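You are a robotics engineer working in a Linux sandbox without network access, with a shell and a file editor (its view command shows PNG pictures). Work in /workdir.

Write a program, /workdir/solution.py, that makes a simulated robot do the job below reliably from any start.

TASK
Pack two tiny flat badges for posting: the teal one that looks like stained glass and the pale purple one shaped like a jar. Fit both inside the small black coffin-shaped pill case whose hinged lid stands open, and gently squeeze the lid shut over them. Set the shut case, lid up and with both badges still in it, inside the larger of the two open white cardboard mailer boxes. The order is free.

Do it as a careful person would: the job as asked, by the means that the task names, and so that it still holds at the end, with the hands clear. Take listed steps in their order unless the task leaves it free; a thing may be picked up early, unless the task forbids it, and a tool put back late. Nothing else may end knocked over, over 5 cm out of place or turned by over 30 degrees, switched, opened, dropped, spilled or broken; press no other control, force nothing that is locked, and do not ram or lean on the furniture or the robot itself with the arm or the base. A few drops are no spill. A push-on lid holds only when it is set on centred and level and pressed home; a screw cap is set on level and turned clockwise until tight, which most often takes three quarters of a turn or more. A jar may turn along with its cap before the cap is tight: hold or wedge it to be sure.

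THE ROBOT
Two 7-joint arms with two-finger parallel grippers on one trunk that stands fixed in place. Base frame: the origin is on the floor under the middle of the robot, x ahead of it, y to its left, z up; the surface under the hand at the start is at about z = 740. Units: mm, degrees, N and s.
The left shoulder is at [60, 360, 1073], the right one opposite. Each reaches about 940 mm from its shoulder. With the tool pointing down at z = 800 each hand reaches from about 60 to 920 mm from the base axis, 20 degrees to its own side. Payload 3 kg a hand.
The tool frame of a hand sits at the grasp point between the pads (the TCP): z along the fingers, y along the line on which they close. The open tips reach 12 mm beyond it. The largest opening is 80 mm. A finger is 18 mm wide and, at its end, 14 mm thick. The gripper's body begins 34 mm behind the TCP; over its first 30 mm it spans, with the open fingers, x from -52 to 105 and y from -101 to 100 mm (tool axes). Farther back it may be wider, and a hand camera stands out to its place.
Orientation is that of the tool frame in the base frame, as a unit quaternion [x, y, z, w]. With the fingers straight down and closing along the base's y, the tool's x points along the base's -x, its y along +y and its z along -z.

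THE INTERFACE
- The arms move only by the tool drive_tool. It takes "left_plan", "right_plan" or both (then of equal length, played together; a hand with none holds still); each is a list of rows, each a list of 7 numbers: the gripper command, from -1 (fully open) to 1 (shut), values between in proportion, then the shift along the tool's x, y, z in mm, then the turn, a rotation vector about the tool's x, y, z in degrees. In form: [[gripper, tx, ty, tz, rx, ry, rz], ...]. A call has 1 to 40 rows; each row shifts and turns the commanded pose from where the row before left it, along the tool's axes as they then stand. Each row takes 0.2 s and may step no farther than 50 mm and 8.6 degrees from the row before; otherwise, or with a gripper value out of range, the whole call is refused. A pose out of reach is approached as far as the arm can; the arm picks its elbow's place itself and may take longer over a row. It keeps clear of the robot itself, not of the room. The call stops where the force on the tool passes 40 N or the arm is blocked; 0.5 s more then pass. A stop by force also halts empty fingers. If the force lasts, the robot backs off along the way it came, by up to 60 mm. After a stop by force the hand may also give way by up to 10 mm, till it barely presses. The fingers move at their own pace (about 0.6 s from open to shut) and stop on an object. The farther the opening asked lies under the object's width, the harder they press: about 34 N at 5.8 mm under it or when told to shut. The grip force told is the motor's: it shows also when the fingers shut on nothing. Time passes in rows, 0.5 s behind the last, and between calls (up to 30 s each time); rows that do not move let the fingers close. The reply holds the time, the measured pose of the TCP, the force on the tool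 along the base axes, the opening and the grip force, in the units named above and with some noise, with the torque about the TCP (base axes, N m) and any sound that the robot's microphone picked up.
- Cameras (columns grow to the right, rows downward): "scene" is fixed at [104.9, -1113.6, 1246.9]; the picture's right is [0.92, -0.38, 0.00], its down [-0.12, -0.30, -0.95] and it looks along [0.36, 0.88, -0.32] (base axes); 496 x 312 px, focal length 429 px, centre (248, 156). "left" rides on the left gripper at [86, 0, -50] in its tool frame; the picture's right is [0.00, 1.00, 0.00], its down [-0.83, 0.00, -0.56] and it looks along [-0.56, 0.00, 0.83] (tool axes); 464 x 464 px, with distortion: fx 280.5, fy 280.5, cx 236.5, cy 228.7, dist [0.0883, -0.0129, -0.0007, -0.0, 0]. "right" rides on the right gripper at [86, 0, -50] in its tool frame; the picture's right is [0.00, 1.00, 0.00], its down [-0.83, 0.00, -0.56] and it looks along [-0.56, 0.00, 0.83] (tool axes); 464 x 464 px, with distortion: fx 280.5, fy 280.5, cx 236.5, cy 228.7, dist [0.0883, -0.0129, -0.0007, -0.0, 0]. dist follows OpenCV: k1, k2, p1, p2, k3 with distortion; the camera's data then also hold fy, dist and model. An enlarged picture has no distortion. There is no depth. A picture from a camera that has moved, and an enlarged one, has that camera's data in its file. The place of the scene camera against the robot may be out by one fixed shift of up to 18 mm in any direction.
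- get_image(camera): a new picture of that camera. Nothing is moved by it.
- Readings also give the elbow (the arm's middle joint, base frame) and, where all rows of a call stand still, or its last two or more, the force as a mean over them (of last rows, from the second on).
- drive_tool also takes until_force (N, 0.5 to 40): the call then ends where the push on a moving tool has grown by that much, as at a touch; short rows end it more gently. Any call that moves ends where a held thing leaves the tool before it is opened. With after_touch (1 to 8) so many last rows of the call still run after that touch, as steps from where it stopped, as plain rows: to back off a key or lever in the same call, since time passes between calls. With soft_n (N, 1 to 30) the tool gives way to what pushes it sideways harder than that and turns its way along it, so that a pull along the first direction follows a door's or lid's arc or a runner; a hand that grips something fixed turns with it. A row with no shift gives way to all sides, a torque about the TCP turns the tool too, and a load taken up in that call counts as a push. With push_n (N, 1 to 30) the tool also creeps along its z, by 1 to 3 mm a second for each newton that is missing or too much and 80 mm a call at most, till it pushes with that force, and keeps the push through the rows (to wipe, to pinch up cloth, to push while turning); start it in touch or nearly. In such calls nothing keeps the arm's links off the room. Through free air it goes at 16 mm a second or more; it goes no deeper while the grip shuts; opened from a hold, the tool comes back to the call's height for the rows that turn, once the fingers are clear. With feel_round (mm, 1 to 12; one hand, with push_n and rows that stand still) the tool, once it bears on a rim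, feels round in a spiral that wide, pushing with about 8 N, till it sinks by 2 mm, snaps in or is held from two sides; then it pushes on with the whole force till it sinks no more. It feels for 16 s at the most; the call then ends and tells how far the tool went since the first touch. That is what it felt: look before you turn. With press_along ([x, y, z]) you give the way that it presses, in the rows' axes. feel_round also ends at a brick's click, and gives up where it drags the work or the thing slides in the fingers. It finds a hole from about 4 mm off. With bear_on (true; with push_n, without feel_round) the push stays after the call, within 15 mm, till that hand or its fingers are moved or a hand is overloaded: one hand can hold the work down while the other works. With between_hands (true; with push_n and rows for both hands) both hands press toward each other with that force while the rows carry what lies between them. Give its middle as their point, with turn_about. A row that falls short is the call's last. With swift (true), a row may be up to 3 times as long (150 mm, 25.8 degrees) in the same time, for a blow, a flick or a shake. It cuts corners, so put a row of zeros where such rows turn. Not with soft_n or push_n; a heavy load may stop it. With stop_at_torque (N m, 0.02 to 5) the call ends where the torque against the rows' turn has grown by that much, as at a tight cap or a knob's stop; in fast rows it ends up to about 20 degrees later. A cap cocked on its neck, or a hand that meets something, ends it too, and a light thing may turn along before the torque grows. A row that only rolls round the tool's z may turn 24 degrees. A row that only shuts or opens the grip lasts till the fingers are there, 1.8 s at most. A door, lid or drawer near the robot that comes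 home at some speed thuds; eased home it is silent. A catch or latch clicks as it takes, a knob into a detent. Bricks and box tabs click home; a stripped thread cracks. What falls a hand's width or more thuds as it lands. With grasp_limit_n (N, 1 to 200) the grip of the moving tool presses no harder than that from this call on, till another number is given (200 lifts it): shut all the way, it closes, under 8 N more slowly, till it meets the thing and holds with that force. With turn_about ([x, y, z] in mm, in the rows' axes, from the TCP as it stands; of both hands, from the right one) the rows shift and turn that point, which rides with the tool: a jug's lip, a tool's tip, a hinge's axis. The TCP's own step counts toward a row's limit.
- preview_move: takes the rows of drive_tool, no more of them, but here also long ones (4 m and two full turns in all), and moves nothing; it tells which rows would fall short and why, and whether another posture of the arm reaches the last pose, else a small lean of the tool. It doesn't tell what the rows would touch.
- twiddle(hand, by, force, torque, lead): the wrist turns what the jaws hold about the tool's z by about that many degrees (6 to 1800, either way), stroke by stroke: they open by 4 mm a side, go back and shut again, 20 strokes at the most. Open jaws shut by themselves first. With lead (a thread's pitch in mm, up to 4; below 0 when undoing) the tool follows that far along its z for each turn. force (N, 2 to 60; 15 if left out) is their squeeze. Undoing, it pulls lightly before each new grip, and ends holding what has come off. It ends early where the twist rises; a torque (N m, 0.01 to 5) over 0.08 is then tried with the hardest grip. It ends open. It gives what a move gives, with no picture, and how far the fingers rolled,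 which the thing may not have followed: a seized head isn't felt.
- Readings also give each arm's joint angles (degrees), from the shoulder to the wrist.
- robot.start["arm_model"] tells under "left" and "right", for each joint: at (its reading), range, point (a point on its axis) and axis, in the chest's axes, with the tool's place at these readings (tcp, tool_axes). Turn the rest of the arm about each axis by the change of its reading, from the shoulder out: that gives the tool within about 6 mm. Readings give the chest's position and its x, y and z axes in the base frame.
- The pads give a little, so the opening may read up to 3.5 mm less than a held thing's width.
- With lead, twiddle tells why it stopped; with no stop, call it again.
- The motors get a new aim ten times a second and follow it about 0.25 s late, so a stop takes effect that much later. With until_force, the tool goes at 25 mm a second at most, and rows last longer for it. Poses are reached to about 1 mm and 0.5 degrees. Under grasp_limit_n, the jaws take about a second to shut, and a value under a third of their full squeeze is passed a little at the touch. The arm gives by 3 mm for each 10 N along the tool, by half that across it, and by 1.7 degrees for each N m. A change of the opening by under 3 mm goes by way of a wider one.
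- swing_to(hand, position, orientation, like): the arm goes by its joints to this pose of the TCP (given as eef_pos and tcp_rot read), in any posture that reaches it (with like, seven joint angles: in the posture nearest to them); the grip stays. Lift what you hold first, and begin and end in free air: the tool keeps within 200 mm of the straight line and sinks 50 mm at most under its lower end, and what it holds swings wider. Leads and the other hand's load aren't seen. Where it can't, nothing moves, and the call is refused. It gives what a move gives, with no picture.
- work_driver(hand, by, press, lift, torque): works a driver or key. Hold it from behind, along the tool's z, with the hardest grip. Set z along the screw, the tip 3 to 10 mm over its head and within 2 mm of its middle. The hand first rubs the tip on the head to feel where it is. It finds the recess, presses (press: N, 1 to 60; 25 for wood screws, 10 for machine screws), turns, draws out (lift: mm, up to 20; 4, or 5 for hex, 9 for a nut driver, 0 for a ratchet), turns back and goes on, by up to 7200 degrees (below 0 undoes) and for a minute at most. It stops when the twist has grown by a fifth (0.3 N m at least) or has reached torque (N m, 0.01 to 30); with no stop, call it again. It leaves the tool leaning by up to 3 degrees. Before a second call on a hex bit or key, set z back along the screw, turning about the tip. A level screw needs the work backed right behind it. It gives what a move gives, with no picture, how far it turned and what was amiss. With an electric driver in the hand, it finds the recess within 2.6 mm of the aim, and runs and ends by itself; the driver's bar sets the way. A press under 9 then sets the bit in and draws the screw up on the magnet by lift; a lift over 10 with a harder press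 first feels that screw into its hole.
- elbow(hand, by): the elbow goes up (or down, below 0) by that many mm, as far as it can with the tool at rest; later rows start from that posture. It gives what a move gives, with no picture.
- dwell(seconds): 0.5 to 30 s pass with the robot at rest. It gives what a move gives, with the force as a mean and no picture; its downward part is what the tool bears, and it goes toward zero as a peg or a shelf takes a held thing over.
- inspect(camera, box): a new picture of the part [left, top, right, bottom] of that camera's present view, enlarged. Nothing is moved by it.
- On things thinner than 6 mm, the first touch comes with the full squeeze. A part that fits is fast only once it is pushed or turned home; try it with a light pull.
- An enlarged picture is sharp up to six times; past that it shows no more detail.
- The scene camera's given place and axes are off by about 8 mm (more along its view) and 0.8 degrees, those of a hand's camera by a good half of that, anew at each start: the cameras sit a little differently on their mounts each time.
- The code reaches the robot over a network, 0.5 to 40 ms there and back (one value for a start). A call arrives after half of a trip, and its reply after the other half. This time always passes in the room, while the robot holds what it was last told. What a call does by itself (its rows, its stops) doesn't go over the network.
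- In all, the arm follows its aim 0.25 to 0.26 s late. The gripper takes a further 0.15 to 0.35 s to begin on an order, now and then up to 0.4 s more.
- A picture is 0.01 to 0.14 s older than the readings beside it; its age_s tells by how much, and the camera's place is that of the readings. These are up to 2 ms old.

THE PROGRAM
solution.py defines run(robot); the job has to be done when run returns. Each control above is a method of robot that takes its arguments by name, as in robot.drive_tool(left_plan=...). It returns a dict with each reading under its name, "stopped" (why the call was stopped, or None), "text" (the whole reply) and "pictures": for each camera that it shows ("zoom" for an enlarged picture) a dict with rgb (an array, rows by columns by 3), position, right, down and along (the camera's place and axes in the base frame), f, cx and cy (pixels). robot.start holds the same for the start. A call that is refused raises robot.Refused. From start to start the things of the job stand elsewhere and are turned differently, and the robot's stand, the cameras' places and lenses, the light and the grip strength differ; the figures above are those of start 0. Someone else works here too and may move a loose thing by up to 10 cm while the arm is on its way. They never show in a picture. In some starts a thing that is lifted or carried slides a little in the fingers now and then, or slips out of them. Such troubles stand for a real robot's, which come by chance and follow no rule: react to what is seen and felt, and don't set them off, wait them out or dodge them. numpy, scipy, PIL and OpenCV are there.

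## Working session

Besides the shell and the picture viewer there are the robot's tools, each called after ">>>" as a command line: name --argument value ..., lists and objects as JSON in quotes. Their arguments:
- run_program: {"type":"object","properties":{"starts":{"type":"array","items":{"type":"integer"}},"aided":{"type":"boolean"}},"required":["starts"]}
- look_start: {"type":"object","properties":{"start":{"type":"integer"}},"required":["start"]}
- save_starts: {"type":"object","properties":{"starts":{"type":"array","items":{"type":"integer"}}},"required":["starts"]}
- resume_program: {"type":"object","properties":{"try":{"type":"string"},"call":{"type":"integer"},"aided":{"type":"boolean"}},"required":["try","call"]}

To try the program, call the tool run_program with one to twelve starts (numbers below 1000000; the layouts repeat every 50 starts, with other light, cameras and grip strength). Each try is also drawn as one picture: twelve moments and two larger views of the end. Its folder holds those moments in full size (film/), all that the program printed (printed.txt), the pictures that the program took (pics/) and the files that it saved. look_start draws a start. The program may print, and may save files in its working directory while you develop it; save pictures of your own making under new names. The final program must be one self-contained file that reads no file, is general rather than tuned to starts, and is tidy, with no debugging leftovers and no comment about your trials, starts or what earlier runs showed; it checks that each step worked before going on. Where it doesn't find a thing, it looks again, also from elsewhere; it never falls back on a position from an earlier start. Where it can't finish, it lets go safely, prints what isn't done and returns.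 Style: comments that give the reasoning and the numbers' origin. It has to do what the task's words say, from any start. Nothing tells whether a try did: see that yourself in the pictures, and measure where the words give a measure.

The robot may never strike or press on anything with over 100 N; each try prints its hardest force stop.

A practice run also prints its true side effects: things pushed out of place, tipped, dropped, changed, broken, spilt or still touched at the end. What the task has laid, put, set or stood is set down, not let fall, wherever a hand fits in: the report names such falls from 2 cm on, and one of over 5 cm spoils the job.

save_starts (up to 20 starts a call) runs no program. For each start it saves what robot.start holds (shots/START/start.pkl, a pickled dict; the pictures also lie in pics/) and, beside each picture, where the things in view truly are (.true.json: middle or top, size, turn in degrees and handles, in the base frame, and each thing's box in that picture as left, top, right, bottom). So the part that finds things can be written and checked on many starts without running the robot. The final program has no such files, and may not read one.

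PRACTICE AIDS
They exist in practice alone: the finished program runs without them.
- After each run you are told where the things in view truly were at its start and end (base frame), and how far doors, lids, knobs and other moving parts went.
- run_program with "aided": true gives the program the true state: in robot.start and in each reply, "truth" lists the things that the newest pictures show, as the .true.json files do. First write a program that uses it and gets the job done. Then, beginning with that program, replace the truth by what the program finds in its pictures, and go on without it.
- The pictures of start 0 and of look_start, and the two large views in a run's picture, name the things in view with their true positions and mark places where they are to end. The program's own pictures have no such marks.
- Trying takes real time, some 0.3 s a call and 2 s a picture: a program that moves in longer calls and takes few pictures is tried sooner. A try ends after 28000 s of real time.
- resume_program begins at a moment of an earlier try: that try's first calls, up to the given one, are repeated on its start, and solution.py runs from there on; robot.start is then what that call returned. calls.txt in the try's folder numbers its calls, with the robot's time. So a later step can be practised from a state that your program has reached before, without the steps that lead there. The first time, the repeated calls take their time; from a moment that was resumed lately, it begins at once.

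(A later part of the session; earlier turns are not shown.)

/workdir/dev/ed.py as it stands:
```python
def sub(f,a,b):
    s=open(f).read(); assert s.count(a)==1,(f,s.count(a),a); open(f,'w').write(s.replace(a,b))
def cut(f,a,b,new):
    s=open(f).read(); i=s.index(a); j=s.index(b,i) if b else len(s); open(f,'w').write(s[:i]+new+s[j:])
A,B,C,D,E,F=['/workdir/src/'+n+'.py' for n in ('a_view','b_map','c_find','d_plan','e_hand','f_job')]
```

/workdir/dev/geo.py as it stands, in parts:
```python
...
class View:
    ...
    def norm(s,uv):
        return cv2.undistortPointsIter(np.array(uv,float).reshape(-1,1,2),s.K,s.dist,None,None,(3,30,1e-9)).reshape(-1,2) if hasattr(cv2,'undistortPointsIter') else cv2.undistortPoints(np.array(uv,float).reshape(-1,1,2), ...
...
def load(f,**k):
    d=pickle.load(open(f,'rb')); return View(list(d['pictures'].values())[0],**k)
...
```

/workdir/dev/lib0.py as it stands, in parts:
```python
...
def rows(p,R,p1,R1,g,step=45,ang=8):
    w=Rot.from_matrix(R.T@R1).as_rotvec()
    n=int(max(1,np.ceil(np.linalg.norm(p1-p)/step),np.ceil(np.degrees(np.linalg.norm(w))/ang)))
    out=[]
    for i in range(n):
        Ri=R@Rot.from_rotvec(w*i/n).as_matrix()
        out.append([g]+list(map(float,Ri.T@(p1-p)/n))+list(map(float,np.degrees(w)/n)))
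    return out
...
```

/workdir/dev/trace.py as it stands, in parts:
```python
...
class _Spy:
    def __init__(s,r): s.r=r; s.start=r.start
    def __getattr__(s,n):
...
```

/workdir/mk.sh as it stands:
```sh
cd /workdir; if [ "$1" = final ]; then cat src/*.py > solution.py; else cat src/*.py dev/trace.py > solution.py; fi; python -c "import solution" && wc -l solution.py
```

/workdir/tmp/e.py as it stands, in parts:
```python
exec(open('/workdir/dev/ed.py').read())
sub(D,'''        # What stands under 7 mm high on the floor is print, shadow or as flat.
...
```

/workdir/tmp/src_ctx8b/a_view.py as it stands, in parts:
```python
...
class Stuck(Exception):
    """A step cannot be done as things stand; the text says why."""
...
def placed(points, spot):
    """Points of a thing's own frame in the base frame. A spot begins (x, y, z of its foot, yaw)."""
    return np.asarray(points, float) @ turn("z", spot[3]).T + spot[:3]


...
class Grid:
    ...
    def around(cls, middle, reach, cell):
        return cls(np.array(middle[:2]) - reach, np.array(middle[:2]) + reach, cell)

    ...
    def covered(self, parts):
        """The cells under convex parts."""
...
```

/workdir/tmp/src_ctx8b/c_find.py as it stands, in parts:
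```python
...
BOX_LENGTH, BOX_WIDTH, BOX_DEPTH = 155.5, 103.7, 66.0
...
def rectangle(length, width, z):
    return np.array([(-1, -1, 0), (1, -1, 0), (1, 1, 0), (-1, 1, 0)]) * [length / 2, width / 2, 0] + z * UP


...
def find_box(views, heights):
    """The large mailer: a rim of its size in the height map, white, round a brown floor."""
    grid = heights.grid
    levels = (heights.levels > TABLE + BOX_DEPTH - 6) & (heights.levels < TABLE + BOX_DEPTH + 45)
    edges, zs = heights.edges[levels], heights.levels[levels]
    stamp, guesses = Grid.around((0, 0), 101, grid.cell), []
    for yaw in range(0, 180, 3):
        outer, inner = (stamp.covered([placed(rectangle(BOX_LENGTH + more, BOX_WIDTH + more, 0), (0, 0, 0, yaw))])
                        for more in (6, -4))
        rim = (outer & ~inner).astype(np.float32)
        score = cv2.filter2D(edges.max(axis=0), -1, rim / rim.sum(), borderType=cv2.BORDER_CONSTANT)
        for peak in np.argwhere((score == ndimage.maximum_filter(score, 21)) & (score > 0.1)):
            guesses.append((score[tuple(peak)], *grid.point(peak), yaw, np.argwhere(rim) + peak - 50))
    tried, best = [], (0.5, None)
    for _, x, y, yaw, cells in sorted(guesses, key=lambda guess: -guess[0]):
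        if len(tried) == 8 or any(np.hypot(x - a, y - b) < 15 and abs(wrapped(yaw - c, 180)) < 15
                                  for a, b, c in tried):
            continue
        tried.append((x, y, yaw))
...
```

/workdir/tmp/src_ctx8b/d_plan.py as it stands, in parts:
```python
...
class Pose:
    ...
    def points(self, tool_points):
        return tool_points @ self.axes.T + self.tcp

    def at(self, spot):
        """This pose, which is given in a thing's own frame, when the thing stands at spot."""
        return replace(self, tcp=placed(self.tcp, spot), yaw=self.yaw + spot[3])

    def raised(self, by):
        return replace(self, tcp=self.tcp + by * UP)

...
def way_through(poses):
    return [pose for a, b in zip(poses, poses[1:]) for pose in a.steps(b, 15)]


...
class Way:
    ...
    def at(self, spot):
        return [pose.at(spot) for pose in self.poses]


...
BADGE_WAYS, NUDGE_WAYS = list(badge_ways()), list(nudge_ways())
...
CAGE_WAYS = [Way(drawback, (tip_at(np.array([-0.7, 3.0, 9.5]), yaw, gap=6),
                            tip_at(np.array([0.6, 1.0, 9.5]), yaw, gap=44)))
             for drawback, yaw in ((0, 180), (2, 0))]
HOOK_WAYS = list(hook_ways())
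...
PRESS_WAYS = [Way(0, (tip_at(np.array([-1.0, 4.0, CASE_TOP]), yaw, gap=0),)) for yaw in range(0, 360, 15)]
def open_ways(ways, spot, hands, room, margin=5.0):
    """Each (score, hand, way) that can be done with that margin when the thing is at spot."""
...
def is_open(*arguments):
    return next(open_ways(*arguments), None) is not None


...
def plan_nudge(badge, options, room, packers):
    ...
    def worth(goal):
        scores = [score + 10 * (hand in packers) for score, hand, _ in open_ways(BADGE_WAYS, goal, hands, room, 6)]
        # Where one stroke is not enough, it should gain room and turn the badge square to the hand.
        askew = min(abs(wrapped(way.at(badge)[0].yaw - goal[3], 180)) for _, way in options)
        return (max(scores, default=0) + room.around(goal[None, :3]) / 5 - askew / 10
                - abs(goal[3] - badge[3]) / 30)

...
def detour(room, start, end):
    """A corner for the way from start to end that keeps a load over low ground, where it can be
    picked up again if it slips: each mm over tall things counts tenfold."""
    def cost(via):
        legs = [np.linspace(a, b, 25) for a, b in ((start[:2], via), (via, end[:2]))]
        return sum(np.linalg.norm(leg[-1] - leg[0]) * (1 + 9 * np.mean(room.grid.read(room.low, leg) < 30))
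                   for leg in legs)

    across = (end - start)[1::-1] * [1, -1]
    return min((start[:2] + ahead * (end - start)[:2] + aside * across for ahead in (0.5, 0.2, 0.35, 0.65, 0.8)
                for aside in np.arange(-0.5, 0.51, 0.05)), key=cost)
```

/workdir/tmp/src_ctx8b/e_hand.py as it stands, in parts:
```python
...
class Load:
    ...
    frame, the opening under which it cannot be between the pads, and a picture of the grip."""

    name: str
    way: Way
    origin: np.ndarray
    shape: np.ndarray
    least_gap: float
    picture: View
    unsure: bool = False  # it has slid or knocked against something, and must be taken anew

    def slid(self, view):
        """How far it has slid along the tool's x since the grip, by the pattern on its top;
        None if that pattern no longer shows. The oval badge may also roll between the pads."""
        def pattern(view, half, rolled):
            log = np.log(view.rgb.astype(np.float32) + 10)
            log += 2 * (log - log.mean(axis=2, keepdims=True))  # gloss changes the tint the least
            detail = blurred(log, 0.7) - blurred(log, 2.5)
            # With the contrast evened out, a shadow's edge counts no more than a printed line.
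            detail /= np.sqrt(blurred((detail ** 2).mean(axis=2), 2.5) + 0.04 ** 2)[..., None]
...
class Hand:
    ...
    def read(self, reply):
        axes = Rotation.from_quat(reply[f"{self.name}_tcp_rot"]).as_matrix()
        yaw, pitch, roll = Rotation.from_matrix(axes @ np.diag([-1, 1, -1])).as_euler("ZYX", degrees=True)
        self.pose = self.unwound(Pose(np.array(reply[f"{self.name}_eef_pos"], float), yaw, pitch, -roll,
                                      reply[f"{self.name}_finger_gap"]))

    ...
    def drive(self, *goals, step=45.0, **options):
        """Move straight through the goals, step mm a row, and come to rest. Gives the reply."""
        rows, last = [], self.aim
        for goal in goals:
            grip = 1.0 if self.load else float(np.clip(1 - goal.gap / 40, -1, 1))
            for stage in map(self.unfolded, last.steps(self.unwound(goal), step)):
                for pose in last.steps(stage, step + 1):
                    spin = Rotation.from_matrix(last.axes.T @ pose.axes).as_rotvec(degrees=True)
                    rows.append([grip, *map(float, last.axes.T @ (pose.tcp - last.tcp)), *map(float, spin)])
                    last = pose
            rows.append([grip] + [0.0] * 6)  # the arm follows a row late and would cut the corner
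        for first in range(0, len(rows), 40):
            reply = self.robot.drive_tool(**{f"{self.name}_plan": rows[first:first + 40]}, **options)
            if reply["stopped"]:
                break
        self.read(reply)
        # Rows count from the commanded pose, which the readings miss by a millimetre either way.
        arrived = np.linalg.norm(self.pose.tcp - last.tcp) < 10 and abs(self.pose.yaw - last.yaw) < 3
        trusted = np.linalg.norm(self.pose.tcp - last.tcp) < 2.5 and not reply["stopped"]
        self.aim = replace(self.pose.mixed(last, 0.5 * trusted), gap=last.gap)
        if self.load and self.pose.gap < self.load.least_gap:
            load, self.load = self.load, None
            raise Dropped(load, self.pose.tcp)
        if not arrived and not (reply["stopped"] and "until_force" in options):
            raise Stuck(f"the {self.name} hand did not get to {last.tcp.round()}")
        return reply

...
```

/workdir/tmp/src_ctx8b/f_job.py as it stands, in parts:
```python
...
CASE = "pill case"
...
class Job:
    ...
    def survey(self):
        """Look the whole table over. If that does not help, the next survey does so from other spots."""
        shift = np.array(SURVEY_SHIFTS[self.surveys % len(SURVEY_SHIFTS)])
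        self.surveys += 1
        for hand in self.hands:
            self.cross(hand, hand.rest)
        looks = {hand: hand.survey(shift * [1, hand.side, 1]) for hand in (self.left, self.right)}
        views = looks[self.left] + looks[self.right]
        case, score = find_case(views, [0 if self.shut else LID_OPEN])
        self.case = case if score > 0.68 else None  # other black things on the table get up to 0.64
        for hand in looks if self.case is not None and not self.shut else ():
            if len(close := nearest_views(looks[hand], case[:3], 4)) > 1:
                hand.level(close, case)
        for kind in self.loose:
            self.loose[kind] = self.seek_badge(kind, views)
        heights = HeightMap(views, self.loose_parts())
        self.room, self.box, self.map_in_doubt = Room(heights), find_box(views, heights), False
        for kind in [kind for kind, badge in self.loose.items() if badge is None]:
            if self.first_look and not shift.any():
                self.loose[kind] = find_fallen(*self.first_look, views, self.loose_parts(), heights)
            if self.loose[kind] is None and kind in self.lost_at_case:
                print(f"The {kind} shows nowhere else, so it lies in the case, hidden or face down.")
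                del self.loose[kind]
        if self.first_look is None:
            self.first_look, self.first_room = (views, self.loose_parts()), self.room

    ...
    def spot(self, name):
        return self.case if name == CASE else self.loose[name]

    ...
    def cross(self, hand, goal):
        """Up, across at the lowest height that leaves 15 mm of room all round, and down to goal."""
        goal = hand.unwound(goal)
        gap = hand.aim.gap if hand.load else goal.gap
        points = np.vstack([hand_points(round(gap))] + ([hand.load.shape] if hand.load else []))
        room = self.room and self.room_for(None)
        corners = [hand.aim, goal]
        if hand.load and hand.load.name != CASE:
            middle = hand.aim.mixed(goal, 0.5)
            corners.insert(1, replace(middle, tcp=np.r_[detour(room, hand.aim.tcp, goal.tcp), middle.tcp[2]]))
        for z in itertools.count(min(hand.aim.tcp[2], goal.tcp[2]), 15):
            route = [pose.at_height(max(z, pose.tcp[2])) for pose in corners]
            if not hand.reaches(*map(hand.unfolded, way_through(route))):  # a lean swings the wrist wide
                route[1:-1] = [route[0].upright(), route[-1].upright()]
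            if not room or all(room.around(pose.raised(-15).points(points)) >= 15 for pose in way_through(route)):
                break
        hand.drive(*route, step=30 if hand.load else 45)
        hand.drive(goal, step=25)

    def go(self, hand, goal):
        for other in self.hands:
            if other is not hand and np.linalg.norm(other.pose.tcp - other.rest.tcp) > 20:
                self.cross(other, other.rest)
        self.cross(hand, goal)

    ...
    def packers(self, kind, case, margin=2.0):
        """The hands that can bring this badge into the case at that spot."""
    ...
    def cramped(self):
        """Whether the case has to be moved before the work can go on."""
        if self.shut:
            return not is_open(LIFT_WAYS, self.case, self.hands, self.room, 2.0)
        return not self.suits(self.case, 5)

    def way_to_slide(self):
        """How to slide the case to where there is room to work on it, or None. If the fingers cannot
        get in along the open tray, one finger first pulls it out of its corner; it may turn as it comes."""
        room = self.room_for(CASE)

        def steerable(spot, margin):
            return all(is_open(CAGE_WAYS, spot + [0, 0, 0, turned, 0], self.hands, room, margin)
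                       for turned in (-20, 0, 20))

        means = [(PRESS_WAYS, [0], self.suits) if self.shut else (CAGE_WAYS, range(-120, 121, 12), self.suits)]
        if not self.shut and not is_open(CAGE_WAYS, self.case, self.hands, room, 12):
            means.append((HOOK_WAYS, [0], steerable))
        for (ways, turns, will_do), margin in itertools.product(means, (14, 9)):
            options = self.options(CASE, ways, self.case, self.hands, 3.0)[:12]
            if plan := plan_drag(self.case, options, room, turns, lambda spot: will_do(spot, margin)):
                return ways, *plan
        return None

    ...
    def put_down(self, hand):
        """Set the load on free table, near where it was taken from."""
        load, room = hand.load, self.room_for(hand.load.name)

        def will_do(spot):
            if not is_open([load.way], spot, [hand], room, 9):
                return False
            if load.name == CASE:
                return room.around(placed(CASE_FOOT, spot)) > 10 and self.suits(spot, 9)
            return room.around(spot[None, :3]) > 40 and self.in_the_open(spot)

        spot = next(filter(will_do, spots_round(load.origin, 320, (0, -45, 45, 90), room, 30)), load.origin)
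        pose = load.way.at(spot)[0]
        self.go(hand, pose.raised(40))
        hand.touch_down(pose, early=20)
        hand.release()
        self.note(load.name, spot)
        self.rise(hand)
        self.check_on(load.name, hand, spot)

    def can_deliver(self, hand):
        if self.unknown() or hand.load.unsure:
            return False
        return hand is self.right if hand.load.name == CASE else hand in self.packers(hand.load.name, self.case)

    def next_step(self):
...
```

```bash
cd /workdir && cp -r src tmp/src_ctx9a && python - <<'E'
exec(open('dev/ed.py').read())
sub(C,'''        outer, inner = (stamp.covered([placed(rectangle(BOX_LENGTH + more, BOX_WIDTH + more, 0), (0, 0, 0, yaw))])
                        for more in (6, -4))
        rim = (outer & ~inner).astype(np.float32)
''','''        outer, inner = (placed(rectangle(BOX_LENGTH + more, BOX_WIDTH + more, 0), (0, 0, 0, yaw))
                        for more in (6, -4))
        rim = (stamp.covered([outer]) & ~stamp.covered([inner])).astype(np.float32)
''')
sub(D,'''        scores = [score + 10 * (hand in packers) for score, hand, _ in open_ways(BADGE_WAYS, goal, hands, room, 6)]
''','''        grips = open_ways(BADGE_WAYS, goal, hands, room, 6)
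        scores = [score + 10 * (hand in packers) for score, hand, _ in grips]
''')
sub(D,'''    return min((start[:2] + ahead * (end - start)[:2] + aside * across for ahead in (0.5, 0.2, 0.35, 0.65, 0.8)
                for aside in np.arange(-0.5, 0.51, 0.05)), key=cost)
''','''    shares = itertools.product((0.5, 0.2, 0.35, 0.65, 0.8), np.arange(-0.5, 0.51, 0.05))
    return min((start[:2] + ahead * (end - start)[:2] + aside * across for ahead, aside in shares), key=cost)
''')
sub(F,'''            if not room or all(room.around(pose.raised(-15).points(points)) >= 15 for pose in way_through(route)):
                break
''','''            lowered = (pose.raised(-15).points(points) for pose in way_through(route))
            if not room or all(room.around(body) >= 15 for body in lowered):
                break
''')
sub(F,'''        means = [(PRESS_WAYS, [0], self.suits) if self.shut else (CAGE_WAYS, range(-120, 121, 12), self.suits)]
        if not self.shut and not is_open(CAGE_WAYS, self.case, self.hands, room, 12):
            means.append((HOOK_WAYS, [0], steerable))
''','''        if self.shut:
            means = [(PRESS_WAYS, [0], self.suits)]
        else:
            means = [(CAGE_WAYS, range(-120, 121, 12), self.suits)]
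            if not is_open(CAGE_WAYS, self.case, self.hands, room, 12):
                means.append((HOOK_WAYS, [0], steerable))
''')
sub(F,'''        return hand is self.right if hand.load.name == CASE else hand in self.packers(hand.load.name, self.case)
''','''        if hand.load.name == CASE:
            return hand is self.right
        return hand in self.packers(hand.load.name, self.case)
''')
sub(E,'''            reply = self.robot.drive_tool(**{f"{self.name}_plan": rows[first:first + 40]}, **options)
            if reply["stopped"]:
''','''            try:
                reply = self.robot.drive_tool(**{f"{self.name}_plan": rows[first:first + 40]}, **options)
            except self.robot.Refused as why:
                raise Stuck(f"a move of the {self.name} hand was refused ({why})") from why
            self.read(reply)
            self.aim = replace(self.pose, gap=self.aim.gap)
            if reply["stopped"]:
''')
sub(E,'''                break
        self.read(reply)
        # Rows count''','''                break
        # Rows count''')
sub(E,'''    unsure: bool = False  # it has slid or knocked against something, and must be taken anew
''','''    unsure: bool = False  # it has slid or knocked against something, and must be taken anew
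    spots_tried: tuple = ()  # where it could not be set down
''')
sub(F,'''        def will_do(spot):
            if not is_open([load.way], spot, [hand], room, 9):
                return False
''','''        def will_do(spot):
            if any(np.linalg.norm(spot[:2] - tried[:2]) < 40 for tried in load.spots_tried):
                return False
            if not is_open([load.way], spot, [hand], room, 9):
                return False
''')
sub(F,'''        pose = load.way.at(spot)[0]
        self.go(hand, pose.raised(40))
''','''        load.spots_tried += (spot,)
        pose = load.way.at(spot)[0]
        self.go(hand, pose.raised(40))
''')
sub(F,'''        for hand in self.hands:
            try:
                if hand.load:
                    self.put_down(hand)
                self.cross(hand, hand.rest)
            except Stuck as why:
                print(f"Could not clear the {hand.name} hand: {why}.")
''','''        """Set down what is still held, and go back to rest; each hand has three tries."""
        for hand in self.hands:
            for _ in range(3):
                try:
                    if hand.load:
                        self.put_down(hand)
                    self.cross(hand, hand.rest)
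                    break
                except Stuck as why:
                    print(f"Could not clear the {hand.name} hand: {why}.")
''')
E
sed -i 's/    def __init__(s,r): s.r=r; s.start=r.start/    def __init__(s,r): s.r=r; s.start=r.start; s.Refused=r.Refused/' dev/trace.py
awk '{ if (length($0) > 110) print FILENAME": "FNR": "length($0) }' src/*.py; grep -n "Refused" dev/*.py | head; sh mk.sh; sed -n '/def drive/,/return reply/p' src/e_hand.py
```

```text
dev/trace.py:10:    def __init__(s,r): s.r=r; s.start=r.start; s.Refused=r.Refused
1867 solution.py
    def drive(self, *goals, step=45.0, **options):
        """Move straight through the goals, step mm a row, and come to rest. Gives the reply."""
        rows, last = [], self.aim
        for goal in goals:
            grip = 1.0 if self.load else float(np.clip(1 - goal.gap / 40, -1, 1))
            for stage in map(self.unfolded, last.steps(self.unwound(goal), step)):
                for pose in last.steps(stage, step + 1):
                    spin = Rotation.from_matrix(last.axes.T @ pose.axes).as_rotvec(degrees=True)
                    rows.append([grip, *map(float, last.axes.T @ (pose.tcp - last.tcp)), *map(float, spin)])
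                    last = pose
            rows.append([grip] + [0.0] * 6)  # the arm follows a row late and would cut the corner
        for first in range(0, len(rows), 40):
            try:
                reply = self.robot.drive_tool(**{f"{self.name}_plan": rows[first:first + 40]}, **options)
            except self.robot.Refused as why:
                raise Stuck(f"a move of the {self.name} hand was refused ({why})") from why
            self.read(reply)
            self.aim = replace(self.pose, gap=self.aim.gap)
            if reply["stopped"]:
                break
        # Rows count from the commanded pose, which the readings miss by a millimetre either way.
        arrived = np.linalg.norm(self.pose.tcp - last.tcp) < 10 and abs(self.pose.yaw - last.yaw) < 3
        trusted = np.linalg.norm(self.pose.tcp - last.tcp) < 2.5 and not reply["stopped"]
        self.aim = replace(self.pose.mixed(last, 0.5 * trusted), gap=last.gap)
        if self.load and self.pose.gap < self.load.least_gap:
            load, self.load = self.load, None
            raise Dropped(load, self.pose.tcp)
        if not arrived and not (reply["stopped"] and "until_force" in options):
            raise Stuck(f"the {self.name} hand did not get to {last.tcp.round()}")
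        return reply
```

```bash
cd /workdir && python - <<'E'
exec(open('dev/ed.py').read())
sub(E,'''            except self.robot.Refused as why:
                raise Stuck(f"a move of the {self.name} hand was refused ({why})") from why
            self.read(reply)
            self.aim = replace(self.pose, gap=self.aim.gap)
''','''            except self.robot.Refused as why:
                self.aim = replace(self.pose, gap=self.aim.gap)
                raise Stuck(f"a move of the {self.name} hand was refused ({why})") from why
            self.read(reply)
''')
E
sh mk.sh
```

```text
1867 solution.py
```

>>> run_program --starts '[300,301,302,304,306,307,308,309,310,312,313,314]' --aided true

```text
start 300: the program ran to its end; ended at 233 s after 141 calls; force stops 0; side effects: none; picture: runs/032_start300/film.png
truly, at the start (base frame, mm): stained glass badge middle [462.0, -345.0, 741.0], turned -150.0 degrees; hinged pill case middle [564.0, 122.0, 748.0], turned 1.0 degrees; skull jar badge middle [370.0, -83.0, 741.0], turned -60.0 degrees; pill case lid middle [533.0, 121.0, 772.0], turned to 115.0 degrees (shut 0.0, open 115.0); large white mailer box top [700.0, -161.0, 762.0], turned -132.0 degrees; right dust flap of the large white mailer box middle [637.0, -227.0, 844.0], turned to 125.0 degrees (shut 0.0, open 200.0); lid of the large white mailer box middle [622.0, -90.0, 817.0], turned to 192.4 degrees (shut 0.0, open 205.0); tuck of the large white mailer box middle [578.0, -50.0, 806.0], turned to 86.0 degrees (shut 0.0, open 90.0); plush bat middle [677.0, 236.0, 793.0]; sealed tube of pins middle [586.0, 267.0, 756.0], turned -65.0 degrees; large white mailer box middle [700.0, -161.0, 794.0], turned -132.0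 degrees; string doll middle [608.0, 235.0, 752.0], turned -90.0 degrees; pen button middle [479.0, 247.0, 746.0], slid to -0.0 (shut 0.0, open 5.0); left dust flap of the large white mailer box middle [754.0, -99.0, 848.0], turned to 96.0 degrees (shut 0.0, open 200.0); gridded measuring board middle [664.0, -135.0, 752.0], turned -85.0 degrees; bookmark middle [435.0, 223.0, 745.0], turned -90.0 degrees
truly, at the end (base frame, mm): hinged pill case middle [702.0, -163.0, 770.0], turned -26.0 degrees; pill case lid middle [702.0, -161.0, 781.0], turned to -0.0 degrees (shut 0.0, open 115.0); large white mailer box top [700.0, -160.0, 762.0], turned -132.0 degrees; coffin box lid middle [409.0, 398.0, 782.0], turned -90.0 degrees; printed zip pouch middle [405.0, 556.0, 756.0], its own corners [[348.0, 641.0, 753.0], [320.0, 480.0, 754.0], [498.0, 451.0, 759.0], [507.0, 683.0, 757.0]], 97% lying open; coffin box middle [409.0, 398.0, 759.0], turned -90.0 degrees; key ring middle [454.0, -556.0, 742.0], turned to 0.0 degrees (shut -80.0, open 80.0); cat keychain middle [401.0, -548.0, 742.0], turned -90.0 degrees; potion bottle ornament middle [547.0, 428.0, 748.0], turned -90.0 degrees; ghost earrings on card middle [385.0, 343.0, 747.0], turned -90.0 degrees; oval ghost plaque middle [420.0, -750.0, 742.0], turned -90.0 degrees; rag doll charm middle [492.0, 353.0, 747.0], turned -90.0 degrees; postal scale tare button middle [614.0, -605.0, 759.0], slid to -0.0 (shut 0.0, open 2.0); skeleton leg middle [542.0, 336.0, 753.0], turned to 9.3 degrees (shut -45.0, open 45.0); jointed skeleton toy middle [601.0, 375.0, 774.0], turned -90.0 degrees; sticky note pack middle [410.0, 296.0, 744.0], turned -90.0 degrees
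truly, parts that move: pill case lid turns from 0 (shut) to 115 (open) degrees: 115 at the start, 0 to 115 on the way, -0 at the end; right dust flap of the large white mailer box turns from 0 (shut) to 200 (open) degrees: 125 at the start, 125 to 125 on the way, 125 at the end; lid of the large white mailer box turns from 0 (shut) to 205 (open) degrees: 192.4 at the start, 192.4 to 192.4 on the way, 192.4 at the end; tuck of the large white mailer box turns from 0 (shut) to 90 (open) degrees: 86 at the start, 86 to 86 on the way, 86 at the end; pen button slides from 0 (shut) to 5 (open) mm: -0 at the start, -0 to -0 on the way, -0 at the end; left dust flap of the large white mailer box turns from 0 (shut) to 200 (open) degrees: 96 at the start, 96 to 96 on the way, 96 at the end; skeleton arm turns from -45 (shut) to 45 (open) degrees: 0.8 at the start, 0.8 to 0.8 on the way, 0.8 at the end; skeleton leg turns from -45 (shut) to 45 (open) degrees: 9.3 at the start, -15 to 9.3 on the way, 9.3 at the end
Done.

start 301: the program ran to its end; ended at 304 s after 176 calls; force stops 1, the hardest at 40 N; side effects: none; picture: runs/032_start301/film.png
truly, at the start (base frame, mm): stained glass badge middle [395.0, -326.0, 741.0], turned -151.0 degrees; hinged pill case middle [541.0, 58.0, 748.0], turned 5.0 degrees; skull jar badge middle [357.0, -74.0, 741.0], turned 102.0 degrees; pill case lid middle [510.0, 55.0, 772.0], turned to 115.0 degrees (shut 0.0, open 115.0); large white mailer box top [700.0, -211.0, 762.0], turned -132.0 degrees; right dust flap of the large white mailer box middle [637.0, -277.0, 844.0], turned to 125.0 degrees (shut 0.0, open 200.0); plush bat middle [677.0, 186.0, 793.0]; lid of the large white mailer box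 middle [622.0, -140.0, 817.0], turned to 192.4 degrees (shut 0.0, open 205.0); tuck of the large white mailer box middle [578.0, -100.0, 806.0], turned to 86.0 degrees (shut 0.0, open 90.0); sealed tube of pins middle [586.0, 217.0, 756.0], turned -65.0 degrees; string doll middle [608.0, 185.0, 752.0], turned -90.0 degrees; skeleton arm middle [600.0, 275.0, 753.0], turned to 0.8 degrees (shut -45.0, open 45.0); jointed skeleton toy middle [601.0, 325.0, 774.0], turned -90.0 degrees; skeleton leg middle [542.0, 286.0, 753.0], turned to 9.3 degrees (shut -45.0, open 45.0); wrapped planner middle [617.0, 277.0, 746.0], turned -90.0 degrees; skeleton leg middle [538.0, 311.0, 754.0], turned to -15.0 degrees (shut -45.0, open 45.0)
truly, at the end (base frame, mm): hinged pill case middle [706.0, -216.0, 770.0], turned -27.0 degrees; pill case lid middle [706.0, -214.0, 781.0], turned to -0.0 degrees (shut 0.0, open 115.0); coffin box lid middle [409.0, 348.0, 782.0], turned -90.0 degrees; printed zip pouch middle [405.0, 506.0, 756.0], its own corners [[348.0, 591.0, 753.0], [320.0, 430.0, 754.0], [498.0, 401.0, 759.0], [507.0, 633.0, 757.0]], 97% lying open; cat keychain middle [401.0, -598.0, 742.0], turned -90.0 degrees; key ring middle [454.0, -606.0, 742.0], turned to 0.0 degrees (shut -80.0, open 80.0); back long flap of the tall grey carton middle [622.0, 736.0, 976.0], turned to 91.0 degrees (shut 0.0, open 200.0); coffin box middle [409.0, 348.0, 759.0], turned -90.0 degrees; skeleton sock middle [417.0, 619.0, 747.0], its own corners [[349.0, 647.0, 741.0], [294.0, 517.0, 738.0], [579.0, 602.0, 747.0], [591.0, 670.0, 742.0]], 100% lying open; skeleton hand on backing card middle [563.0, 515.0, 743.0], turned -90.0 degrees; postage stamp badge middle [500.0, -500.0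, 741.0], turned -90.0 degrees; potion bottle ornament middle [547.0, 378.0, 748.0], turned -90.0 degrees; postal scale tare button middle [614.0, -655.0, 759.0], slid to -0.0 (shut 0.0, open 2.0); power key of the postal scale middle [614.0, -545.0, 759.0], slid to -0.0 (shut 0.0, open 2.0); right end flap of the tall grey carton middle [510.0, 836.0, 971.0], turned to 100.0 degrees (shut 0.0, open 200.0); ghost earrings on card middle [385.0, 293.0, 747.0], turned -90.0 degrees
truly, parts that move: pill case lid turns from 0 (shut) to 115 (open) degrees: 115 at the start, -0 to 115 on the way, -0 at the end; right dust flap of the large white mailer box turns from 0 (shut) to 200 (open) degrees: 125 at the start, 125 to 125 on the way, 125 at the end; lid of the large white mailer box turns from 0 (shut) to 205 (open) degrees: 192.4 at the start, 192.4 to 192.6 on the way, 192.6 at the end; tuck of the large white mailer box turns from 0 (shut) to 90 (open) degrees: 86 at the start, 86 to 86 on the way, 86 at the end; skeleton arm turns from -45 (shut) to 45 (open) degrees: 0.8 at the start, 0.8 to 0.8 on the way, 0.8 at the end; skeleton leg turns from -45 (shut) to 45 (open) degrees: 9.3 at the start, 9.3 to 9.3 on the way, 9.3 at the end; skeleton leg turns from -45 (shut) to 45 (open) degrees: -15 at the start, -15 to -15 on the way, -15 at the end; pen button slides from 0 (shut) to 5 (open) mm: -0 at the start, -0 to -0 on the way, -0 at the end
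Setback: the jar badge is no longer under the hand.
Done.

start 302: the program ran to its end; ended at 393 s after 232 calls; force stops 1, the hardest at 40 N; side effects: none; picture: runs/032_start302/film.png
truly, at the start (base frame, mm): stained glass badge middle [413.0, -262.0, 741.0], turned 93.0 degrees; hinged pill case middle [636.0, 86.0, 748.0], turned 180.0 degrees; skull jar badge middle [439.0, -206.0, 741.0], turned -8.0 degrees; pill case lid middle [667.0, 87.0, 772.0], turned to 115.0 degrees (shut 0.0, open 115.0); large white mailer box top [750.0, -211.0, 762.0], turned -132.0 degrees; plush bat middle [727.0, 186.0, 793.0]; jointed skeleton toy middle [651.0, 325.0, 774.0], turned -90.0 degrees; sealed tube of pins middle [636.0, 217.0, 756.0], turned -65.0 degrees; skeleton leg middle [592.0, 286.0, 753.0], turned to 9.3 degrees (shut -45.0, open 45.0); skeleton arm middle [650.0, 275.0, 753.0], turned to 0.8 degrees (shut -45.0, open 45.0); skeleton leg middle [588.0, 311.0, 754.0], turned to -15.0 degrees (shut -45.0, open 45.0); skeleton arm middle [647.0, 351.0, 756.0], turned to 0.0 degrees (shut -45.0, open 45.0); wrapped planner middle [667.0, 277.0, 746.0], turned -90.0 degrees; string doll middle [658.0, 185.0, 752.0], turned -90.0 degrees; rag doll charm middle [542.0, 303.0, 747.0], turned -90.0 degrees; right dust flap of the large white mailer box middle [687.0, -277.0, 844.0], turned to 125.0 degrees (shut 0.0, open 200.0)
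truly, at the end (base frame, mm): stained glass badge middle [752.0, -208.0, 766.0], turned 145.0 degrees; hinged pill case middle [754.0, -202.0, 770.0], turned 154.0 degrees; pill case lid middle [755.0, -204.0, 781.0], turned to -0.0 degrees (shut 0.0, open 115.0); cat keychain middle [451.0, -598.0, 742.0], turned -90.0 degrees; key ring middle [504.0, -606.0, 742.0], turned to 0.0 degrees (shut -80.0, open 80.0); postage stamp badge middle [550.0, -500.0, 741.0], turned -90.0 degrees; oval ghost plaque middle [470.0, -800.0, 742.0], turned -90.0 degrees; postal scale tare button middle [664.0, -655.0, 759.0], slid to -0.0 (shut 0.0, open 2.0); power key of the postal scale middle [664.0, -545.0, 759.0], slid to -0.0 (shut 0.0, open 2.0); sticky note pack middle [460.0, 246.0, 744.0], turned -90.0 degrees; skeleton leg middle [592.0, 286.0, 753.0], turned to 9.3 degrees (shut -45.0, open 45.0); zombie charm middle [537.0, 264.0, 741.0], turned -90.0 degrees; jointed skeleton toy middle [651.0, 325.0, 774.0], turned -90.0 degrees; printed pumpkin middle [655.0, -770.0, 767.0], turned -90.0 degrees; skull charm middle [521.0, 234.0, 743.0], turned -90.0 degrees; small ghost figurine middle [699.0, -713.0, 769.0], turned -78.0 degrees
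truly, parts that move: pill case lid turns from 0 (shut) to 115 (open) degrees: 115 at the start, 0 to 115 on the way, -0 at the end; skeleton leg turns from -45 (shut) to 45 (open) degrees: 9.3 at the start, 9.3 to 9.3 on the way, 9.3 at the end; skeleton arm turns from -45 (shut) to 45 (open) degrees: 0.8 at the start, 0.8 to 0.8 on the way, 0.8 at the end; skeleton leg turns from -45 (shut) to 45 (open) degrees: -15 at the start, -15 to -15 on the way, -15 at the end; skeleton arm turns from -45 (shut) to 45 (open) degrees: 0 at the start, 0 to 0 on the way, 0 at the end; right dust flap of the large white mailer box turns from 0 (shut) to 200 (open) degrees: 125 at the start, 125 to 125 on the way, 125 at the end; key ring turns from -80 (shut) to 80 (open) degrees: -0.1 at the start, -0.1 to 0 on the way, 0 at the end; pen button slides from 0 (shut) to 5 (open) mm: -0 at the start, -0 to -0 on the way, -0 at the end
Setback: the jar badge is no longer under the hand.
Done.

start 304: the program ran to its end; ended at 341 s after 192 calls; force stops 1, the hardest at 40 N; side effects: none; picture: runs/032_start304/film.png
truly, at the start (base frame, mm): hinged pill case middle [511.0, 116.0, 748.0], turned 8.0 degrees; pill case lid middle [481.0, 111.0, 772.0], turned to 115.0 degrees (shut 0.0, open 115.0); large white mailer box top [700.0, -161.0, 762.0], turned -132.0 degrees; right dust flap of the large white mailer box middle [637.0, -227.0, 844.0], turned to 125.0 degrees (shut 0.0, open 200.0); lid of the large white mailer box middle [622.0, -90.0, 817.0], turned to 192.4 degrees (shut 0.0, open 205.0); large white mailer box middle [700.0, -161.0, 794.0], turned -132.0 degrees; tuck of the brown mailer box middle [795.0, -334.0, 884.0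], turned to 78.0 degrees (shut 0.0, open 90.0); left dust flap of the large white mailer box middle [754.0, -99.0, 848.0], turned to 96.0 degrees (shut 0.0, open 200.0); tuck of the large white mailer box middle [578.0, -50.0, 806.0], turned to 86.0 degrees (shut 0.0, open 90.0); gridded measuring board middle [664.0, -135.0, 752.0], turned -85.0 degrees; small coffin box lid middle [635.0, -389.0, 772.0], turned -90.0 degrees; right dust flap of the brown mailer box middle [728.0, -396.0, 810.0], turned to 96.0 degrees (shut 0.0, open 200.0); lid of the brown mailer box middle [795.0, -344.0, 834.0], turned to 104.0 degrees (shut 0.0, open 205.0); small coffin box middle [635.0, -389.0, 755.0], turned -90.0 degrees; plush bat middle [677.0, 236.0, 793.0]; pen button middle [479.0, 247.0, 746.0], slid to -0.0 (shut 0.0, open 5.0)
truly, at the end (base frame, mm): hinged pill case middle [706.0, -164.0, 770.0], turned -24.0 degrees; pill case lid middle [706.0, -162.0, 781.0], turned to -0.0 degrees (shut 0.0, open 115.0); coffin box lid middle [409.0, 398.0, 782.0], turned -90.0 degrees; coffin box middle [409.0, 398.0, 759.0], turned -90.0 degrees; key ring middle [454.0, -556.0, 742.0], turned to 0.0 degrees (shut -80.0, open 80.0); cat keychain middle [401.0, -548.0, 742.0], turned -90.0 degrees; ghost earrings on card middle [385.0, 343.0, 747.0], turned -90.0 degrees; oval ghost plaque middle [420.0, -750.0, 742.0], turned -90.0 degrees; rag doll charm middle [492.0, 353.0, 747.0], turned -90.0 degrees; postal scale tare button middle [614.0, -605.0, 759.0], slid to -0.0 (shut 0.0, open 2.0); skeleton leg middle [542.0, 336.0, 753.0], turned to 9.3 degrees (shut -45.0, open 45.0); sticky note pack middle [410.0, 296.0, 744.0], turned -90.0 degrees; zombie charm middle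 [487.0, 314.0, 741.0], turned -90.0 degrees; printed pumpkin middle [605.0, -720.0, 767.0], turned -90.0 degrees; postage stamp badge middle [500.0, -450.0, 741.0], turned -90.0 degrees; skull charm middle [471.0, 285.0, 743.0], turned -90.0 degrees
truly, parts that move: pill case lid turns from 0 (shut) to 115 (open) degrees: 115 at the start, -0 to 115 on the way, -0 at the end; right dust flap of the large white mailer box turns from 0 (shut) to 200 (open) degrees: 125 at the start, 125 to 125 on the way, 125 at the end; lid of the large white mailer box turns from 0 (shut) to 205 (open) degrees: 192.4 at the start, 192.4 to 192.5 on the way, 192.5 at the end; tuck of the brown mailer box turns from 0 (shut) to 90 (open) degrees: 78 at the start, 78 to 78 on the way, 78 at the end; left dust flap of the large white mailer box turns from 0 (shut) to 200 (open) degrees: 96 at the start, 96 to 96 on the way, 96 at the end; tuck of the large white mailer box turns from 0 (shut) to 90 (open) degrees: 86 at the start, 86 to 86 on the way, 86 at the end; right dust flap of the brown mailer box turns from 0 (shut) to 200 (open) degrees: 96 at the start, 96 to 96 on the way, 96 at the end; lid of the brown mailer box turns from 0 (shut) to 205 (open) degrees: 104 at the start, 104 to 104 on the way, 104 at the end
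Done.

start 306: the program ran to its end; ended at 1075 s after 607 calls; force stops 0; side effects: none; picture: runs/032_start306/film.png
truly, at the start (base frame, mm): hinged pill case middle [554.0, 178.0, 748.0], turned -94.0 degrees; pill case lid middle [555.0, 209.0, 772.0], turned to 115.0 degrees (shut 0.0, open 115.0); large white mailer box top [700.0, -111.0, 762.0], turned -132.0 degrees; right dust flap of the large white mailer box middle [637.0, -177.0, 844.0], turned to 125.0 degrees (shut 0.0, open 200.0); lid of the large white mailer box middle [622.0, -40.0, 817.0], turned to 192.4 degrees (shut 0.0, open 205.0); left dust flap of the large white mailer box middle [754.0, -49.0, 848.0], turned to 96.0 degrees (shut 0.0, open 200.0); large white mailer box middle [700.0, -111.0, 794.0], turned -132.0 degrees; tuck of the brown mailer box middle [795.0, -284.0, 884.0], turned to 78.0 degrees (shut 0.0, open 90.0); tuck of the large white mailer box middle [578.0, 0.0, 806.0], turned to 86.0 degrees (shut 0.0, open 90.0); gridded measuring board middle [664.0, -85.0, 752.0], turned -85.0 degrees; lid of the brown mailer box middle [795.0, -294.0, 834.0], turned to 104.0 degrees (shut 0.0, open 205.0); right dust flap of the brown mailer box middle [728.0, -346.0, 810.0], turned to 96.0 degrees (shut 0.0, open 200.0); small coffin box lid middle [635.0, -339.0, 772.0], turned -90.0 degrees; jointed skeleton toy middle [601.0, 425.0, 774.0], turned -90.0 degrees; plush bat middle [677.0, 286.0, 793.0]; skeleton leg middle [538.0, 411.0, 754.0], turned to -15.0 degrees (shut -45.0, open 45.0)
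truly, at the end (base frame, mm): skull jar badge middle [705.0, -104.0, 769.0], turned 163.0 degrees; coffin box lid middle [409.0, 448.0, 782.0], turned -90.0 degrees; coffin box middle [409.0, 448.0, 759.0], turned -90.0 degrees; ghost earrings on card middle [385.0, 393.0, 747.0], turned -90.0 degrees; oval ghost plaque middle [420.0, -700.0, 742.0], turned -90.0 degrees; printed zip pouch middle [405.0, 606.0, 756.0], its own corners [[348.0, 691.0, 753.0], [320.0, 530.0, 754.0], [498.0, 501.0, 759.0], [507.0, 733.0, 757.0]], 97% lying open; rag doll charm middle [492.0, 403.0, 747.0], turned -90.0 degrees; potion bottle ornament middle [547.0, 478.0, 748.0], turned -90.0 degrees; key ring middle [454.0, -506.0, 742.0], turned to 0.0 degrees (shut -80.0, open 80.0); cat keychain middle [401.0, -498.0, 742.0], turned -90.0 degrees; sticky note pack middle [410.0, 346.0, 744.0], turned -90.0 degrees; zombie charm middle [487.0, 364.0, 741.0], turned -90.0 degrees; jointed skeleton toy middle [601.0, 425.0, 774.0], turned -90.0 degrees; printed pumpkin middle [605.0, -670.0, 767.0], turned -90.0 degrees; spider pen middle [406.0, 302.0, 747.0], turned -95.0 degrees; postal scale tare button middle [614.0, -555.0, 759.0], slid to -0.0 (shut 0.0, open 2.0)
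truly, parts that move: pill case lid turns from 0 (shut) to 115 (open) degrees: 115 at the start, 0 to 115 on the way, -0 at the end; right dust flap of the large white mailer box turns from 0 (shut) to 200 (open) degrees: 125 at the start, 125 to 125 on the way, 125 at the end; lid of the large white mailer box turns from 0 (shut) to 205 (open) degrees: 192.4 at the start, 192.4 to 192.5 on the way, 192.5 at the end; left dust flap of the large white mailer box turns from 0 (shut) to 200 (open) degrees: 96 at the start, 96 to 96 on the way, 96 at the end; tuck of the brown mailer box turns from 0 (shut) to 90 (open) degrees: 78 at the start, 78 to 78 on the way, 78 at the end; tuck of the large white mailer box turns from 0 (shut) to 90 (open) degrees: 86 at the start, 86 to 86 on the way, 86 at the end; lid of the brown mailer box turns from 0 (shut) to 205 (open) degrees: 104 at the start, 104 to 104 on the way, 104 at the end; right dust flap of the brown mailer box turns from 0 (shut) to 200 (open) degrees: 96 at the start, 96 to 96 on the way, 96 at the end
Setback: the jar badge slipped out of the fingers.
Setback: the jar badge is no longer under the hand.
Setback: the jar badge slipped out of the fingers.
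Setback: the jar badge has slid in the fingers.
Setback: the jar badge has slid in the fingers.
Setback: the jar badge has slid in the fingers.
Setback: the jar badge slipped out of the fingers.
Setback: the jar badge has slid in the fingers.
Setback: the jar badge slipped out of the fingers.
Setback: the jar badge has slid in the fingers.
Setback: the jar badge slipped out of the fingers.
Setback: the jar badge has slid in the fingers.
Setback: the jar badge has slid in the fingers.
Setback: the jar badge has slid in the fingers.
Setback: the jar badge slipped out of the fingers.
Done.

start 307: the program ran to its end; ended at 286 s after 174 calls; force stops 0; side effects: none; picture: runs/032_start307/film.png
truly, at the start (base frame, mm): stained glass badge middle [416.0, -423.0, 741.0], turned -27.0 degrees; hinged pill case middle [718.0, 64.0, 748.0], turned 69.0 degrees; skull jar badge middle [635.0, 52.0, 741.0], turned -173.0 degrees; pill case lid middle [708.0, 35.0, 772.0], turned to 115.0 degrees (shut 0.0, open 115.0); large white mailer box top [800.0, -211.0, 762.0], turned -132.0 degrees; heart box lid middle [470.0, 31.0, 786.0], turned -90.0 degrees; spider pen middle [506.0, 202.0, 747.0], turned -95.0 degrees; feather page marker middle [501.0, 187.0, 743.0], turned -90.0 degrees; right dust flap of the large white mailer box middle [737.0, -277.0, 844.0], turned to 125.0 degrees (shut 0.0, open 200.0); feather page marker middle [502.0, 184.0, 742.0], turned -90.0 degrees; feather page marker middle [504.0, 179.0, 741.0], turned -90.0 degrees; bookmark middle [535.0, 173.0, 745.0], turned -90.0 degrees; key ring middle [498.0, 140.0, 742.0], turned to -0.1 degrees (shut -80.0, open 80.0); sticky note pack middle [510.0, 246.0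, 744.0], turned -90.0 degrees; coffin box lid middle [509.0, 348.0, 782.0], turned -90.0 degrees; web heart keychain middle [442.0, 127.0, 742.0], turned -90.0 degrees
truly, at the end (base frame, mm): hinged pill case middle [803.0, -205.0, 770.0], turned 154.0 degrees; skull jar badge middle [800.0, -210.0, 766.0], turned 160.0 degrees; pill case lid middle [803.0, -207.0, 781.0], turned to -0.0 degrees (shut 0.0, open 115.0); coffin box lid middle [509.0, 348.0, 782.0], turned -90.0 degrees; printed zip pouch middle [505.0, 506.0, 756.0], its own corners [[448.0, 591.0, 753.0], [420.0, 430.0, 754.0], [598.0, 401.0, 759.0], [607.0, 633.0, 757.0]], 97% lying open; cat keychain middle [501.0, -598.0, 742.0], turned -90.0 degrees; coffin box middle [509.0, 348.0, 759.0], turned -90.0 degrees; key ring middle [554.0, -606.0, 742.0], turned to 0.0 degrees (shut -80.0, open 80.0); skeleton sock middle [517.0, 619.0, 747.0], its own corners [[449.0, 647.0, 741.0], [394.0, 517.0, 738.0], [679.0, 602.0, 747.0], [691.0, 670.0, 742.0]], 100% lying open; ghost earrings on card middle [485.0, 293.0, 747.0], turned -90.0 degrees; oval ghost plaque middle [520.0, -800.0, 742.0], turned -90.0 degrees; postage stamp badge middle [600.0, -500.0, 741.0], turned -90.0 degrees; skeleton sock middle [529.0, 677.0, 741.0], its own corners [[437.0, 717.0, 742.0], [382.0, 600.0, 708.0], [696.0, 630.0, 746.0], [708.0, 719.0, 743.0]], 100% lying open; potion bottle ornament middle [647.0, 378.0, 748.0], turned -90.0 degrees; skeleton hand on backing card middle [663.0, 514.0, 743.0], turned -90.0 degrees; rag doll charm middle [592.0, 303.0, 747.0], turned -90.0 degrees
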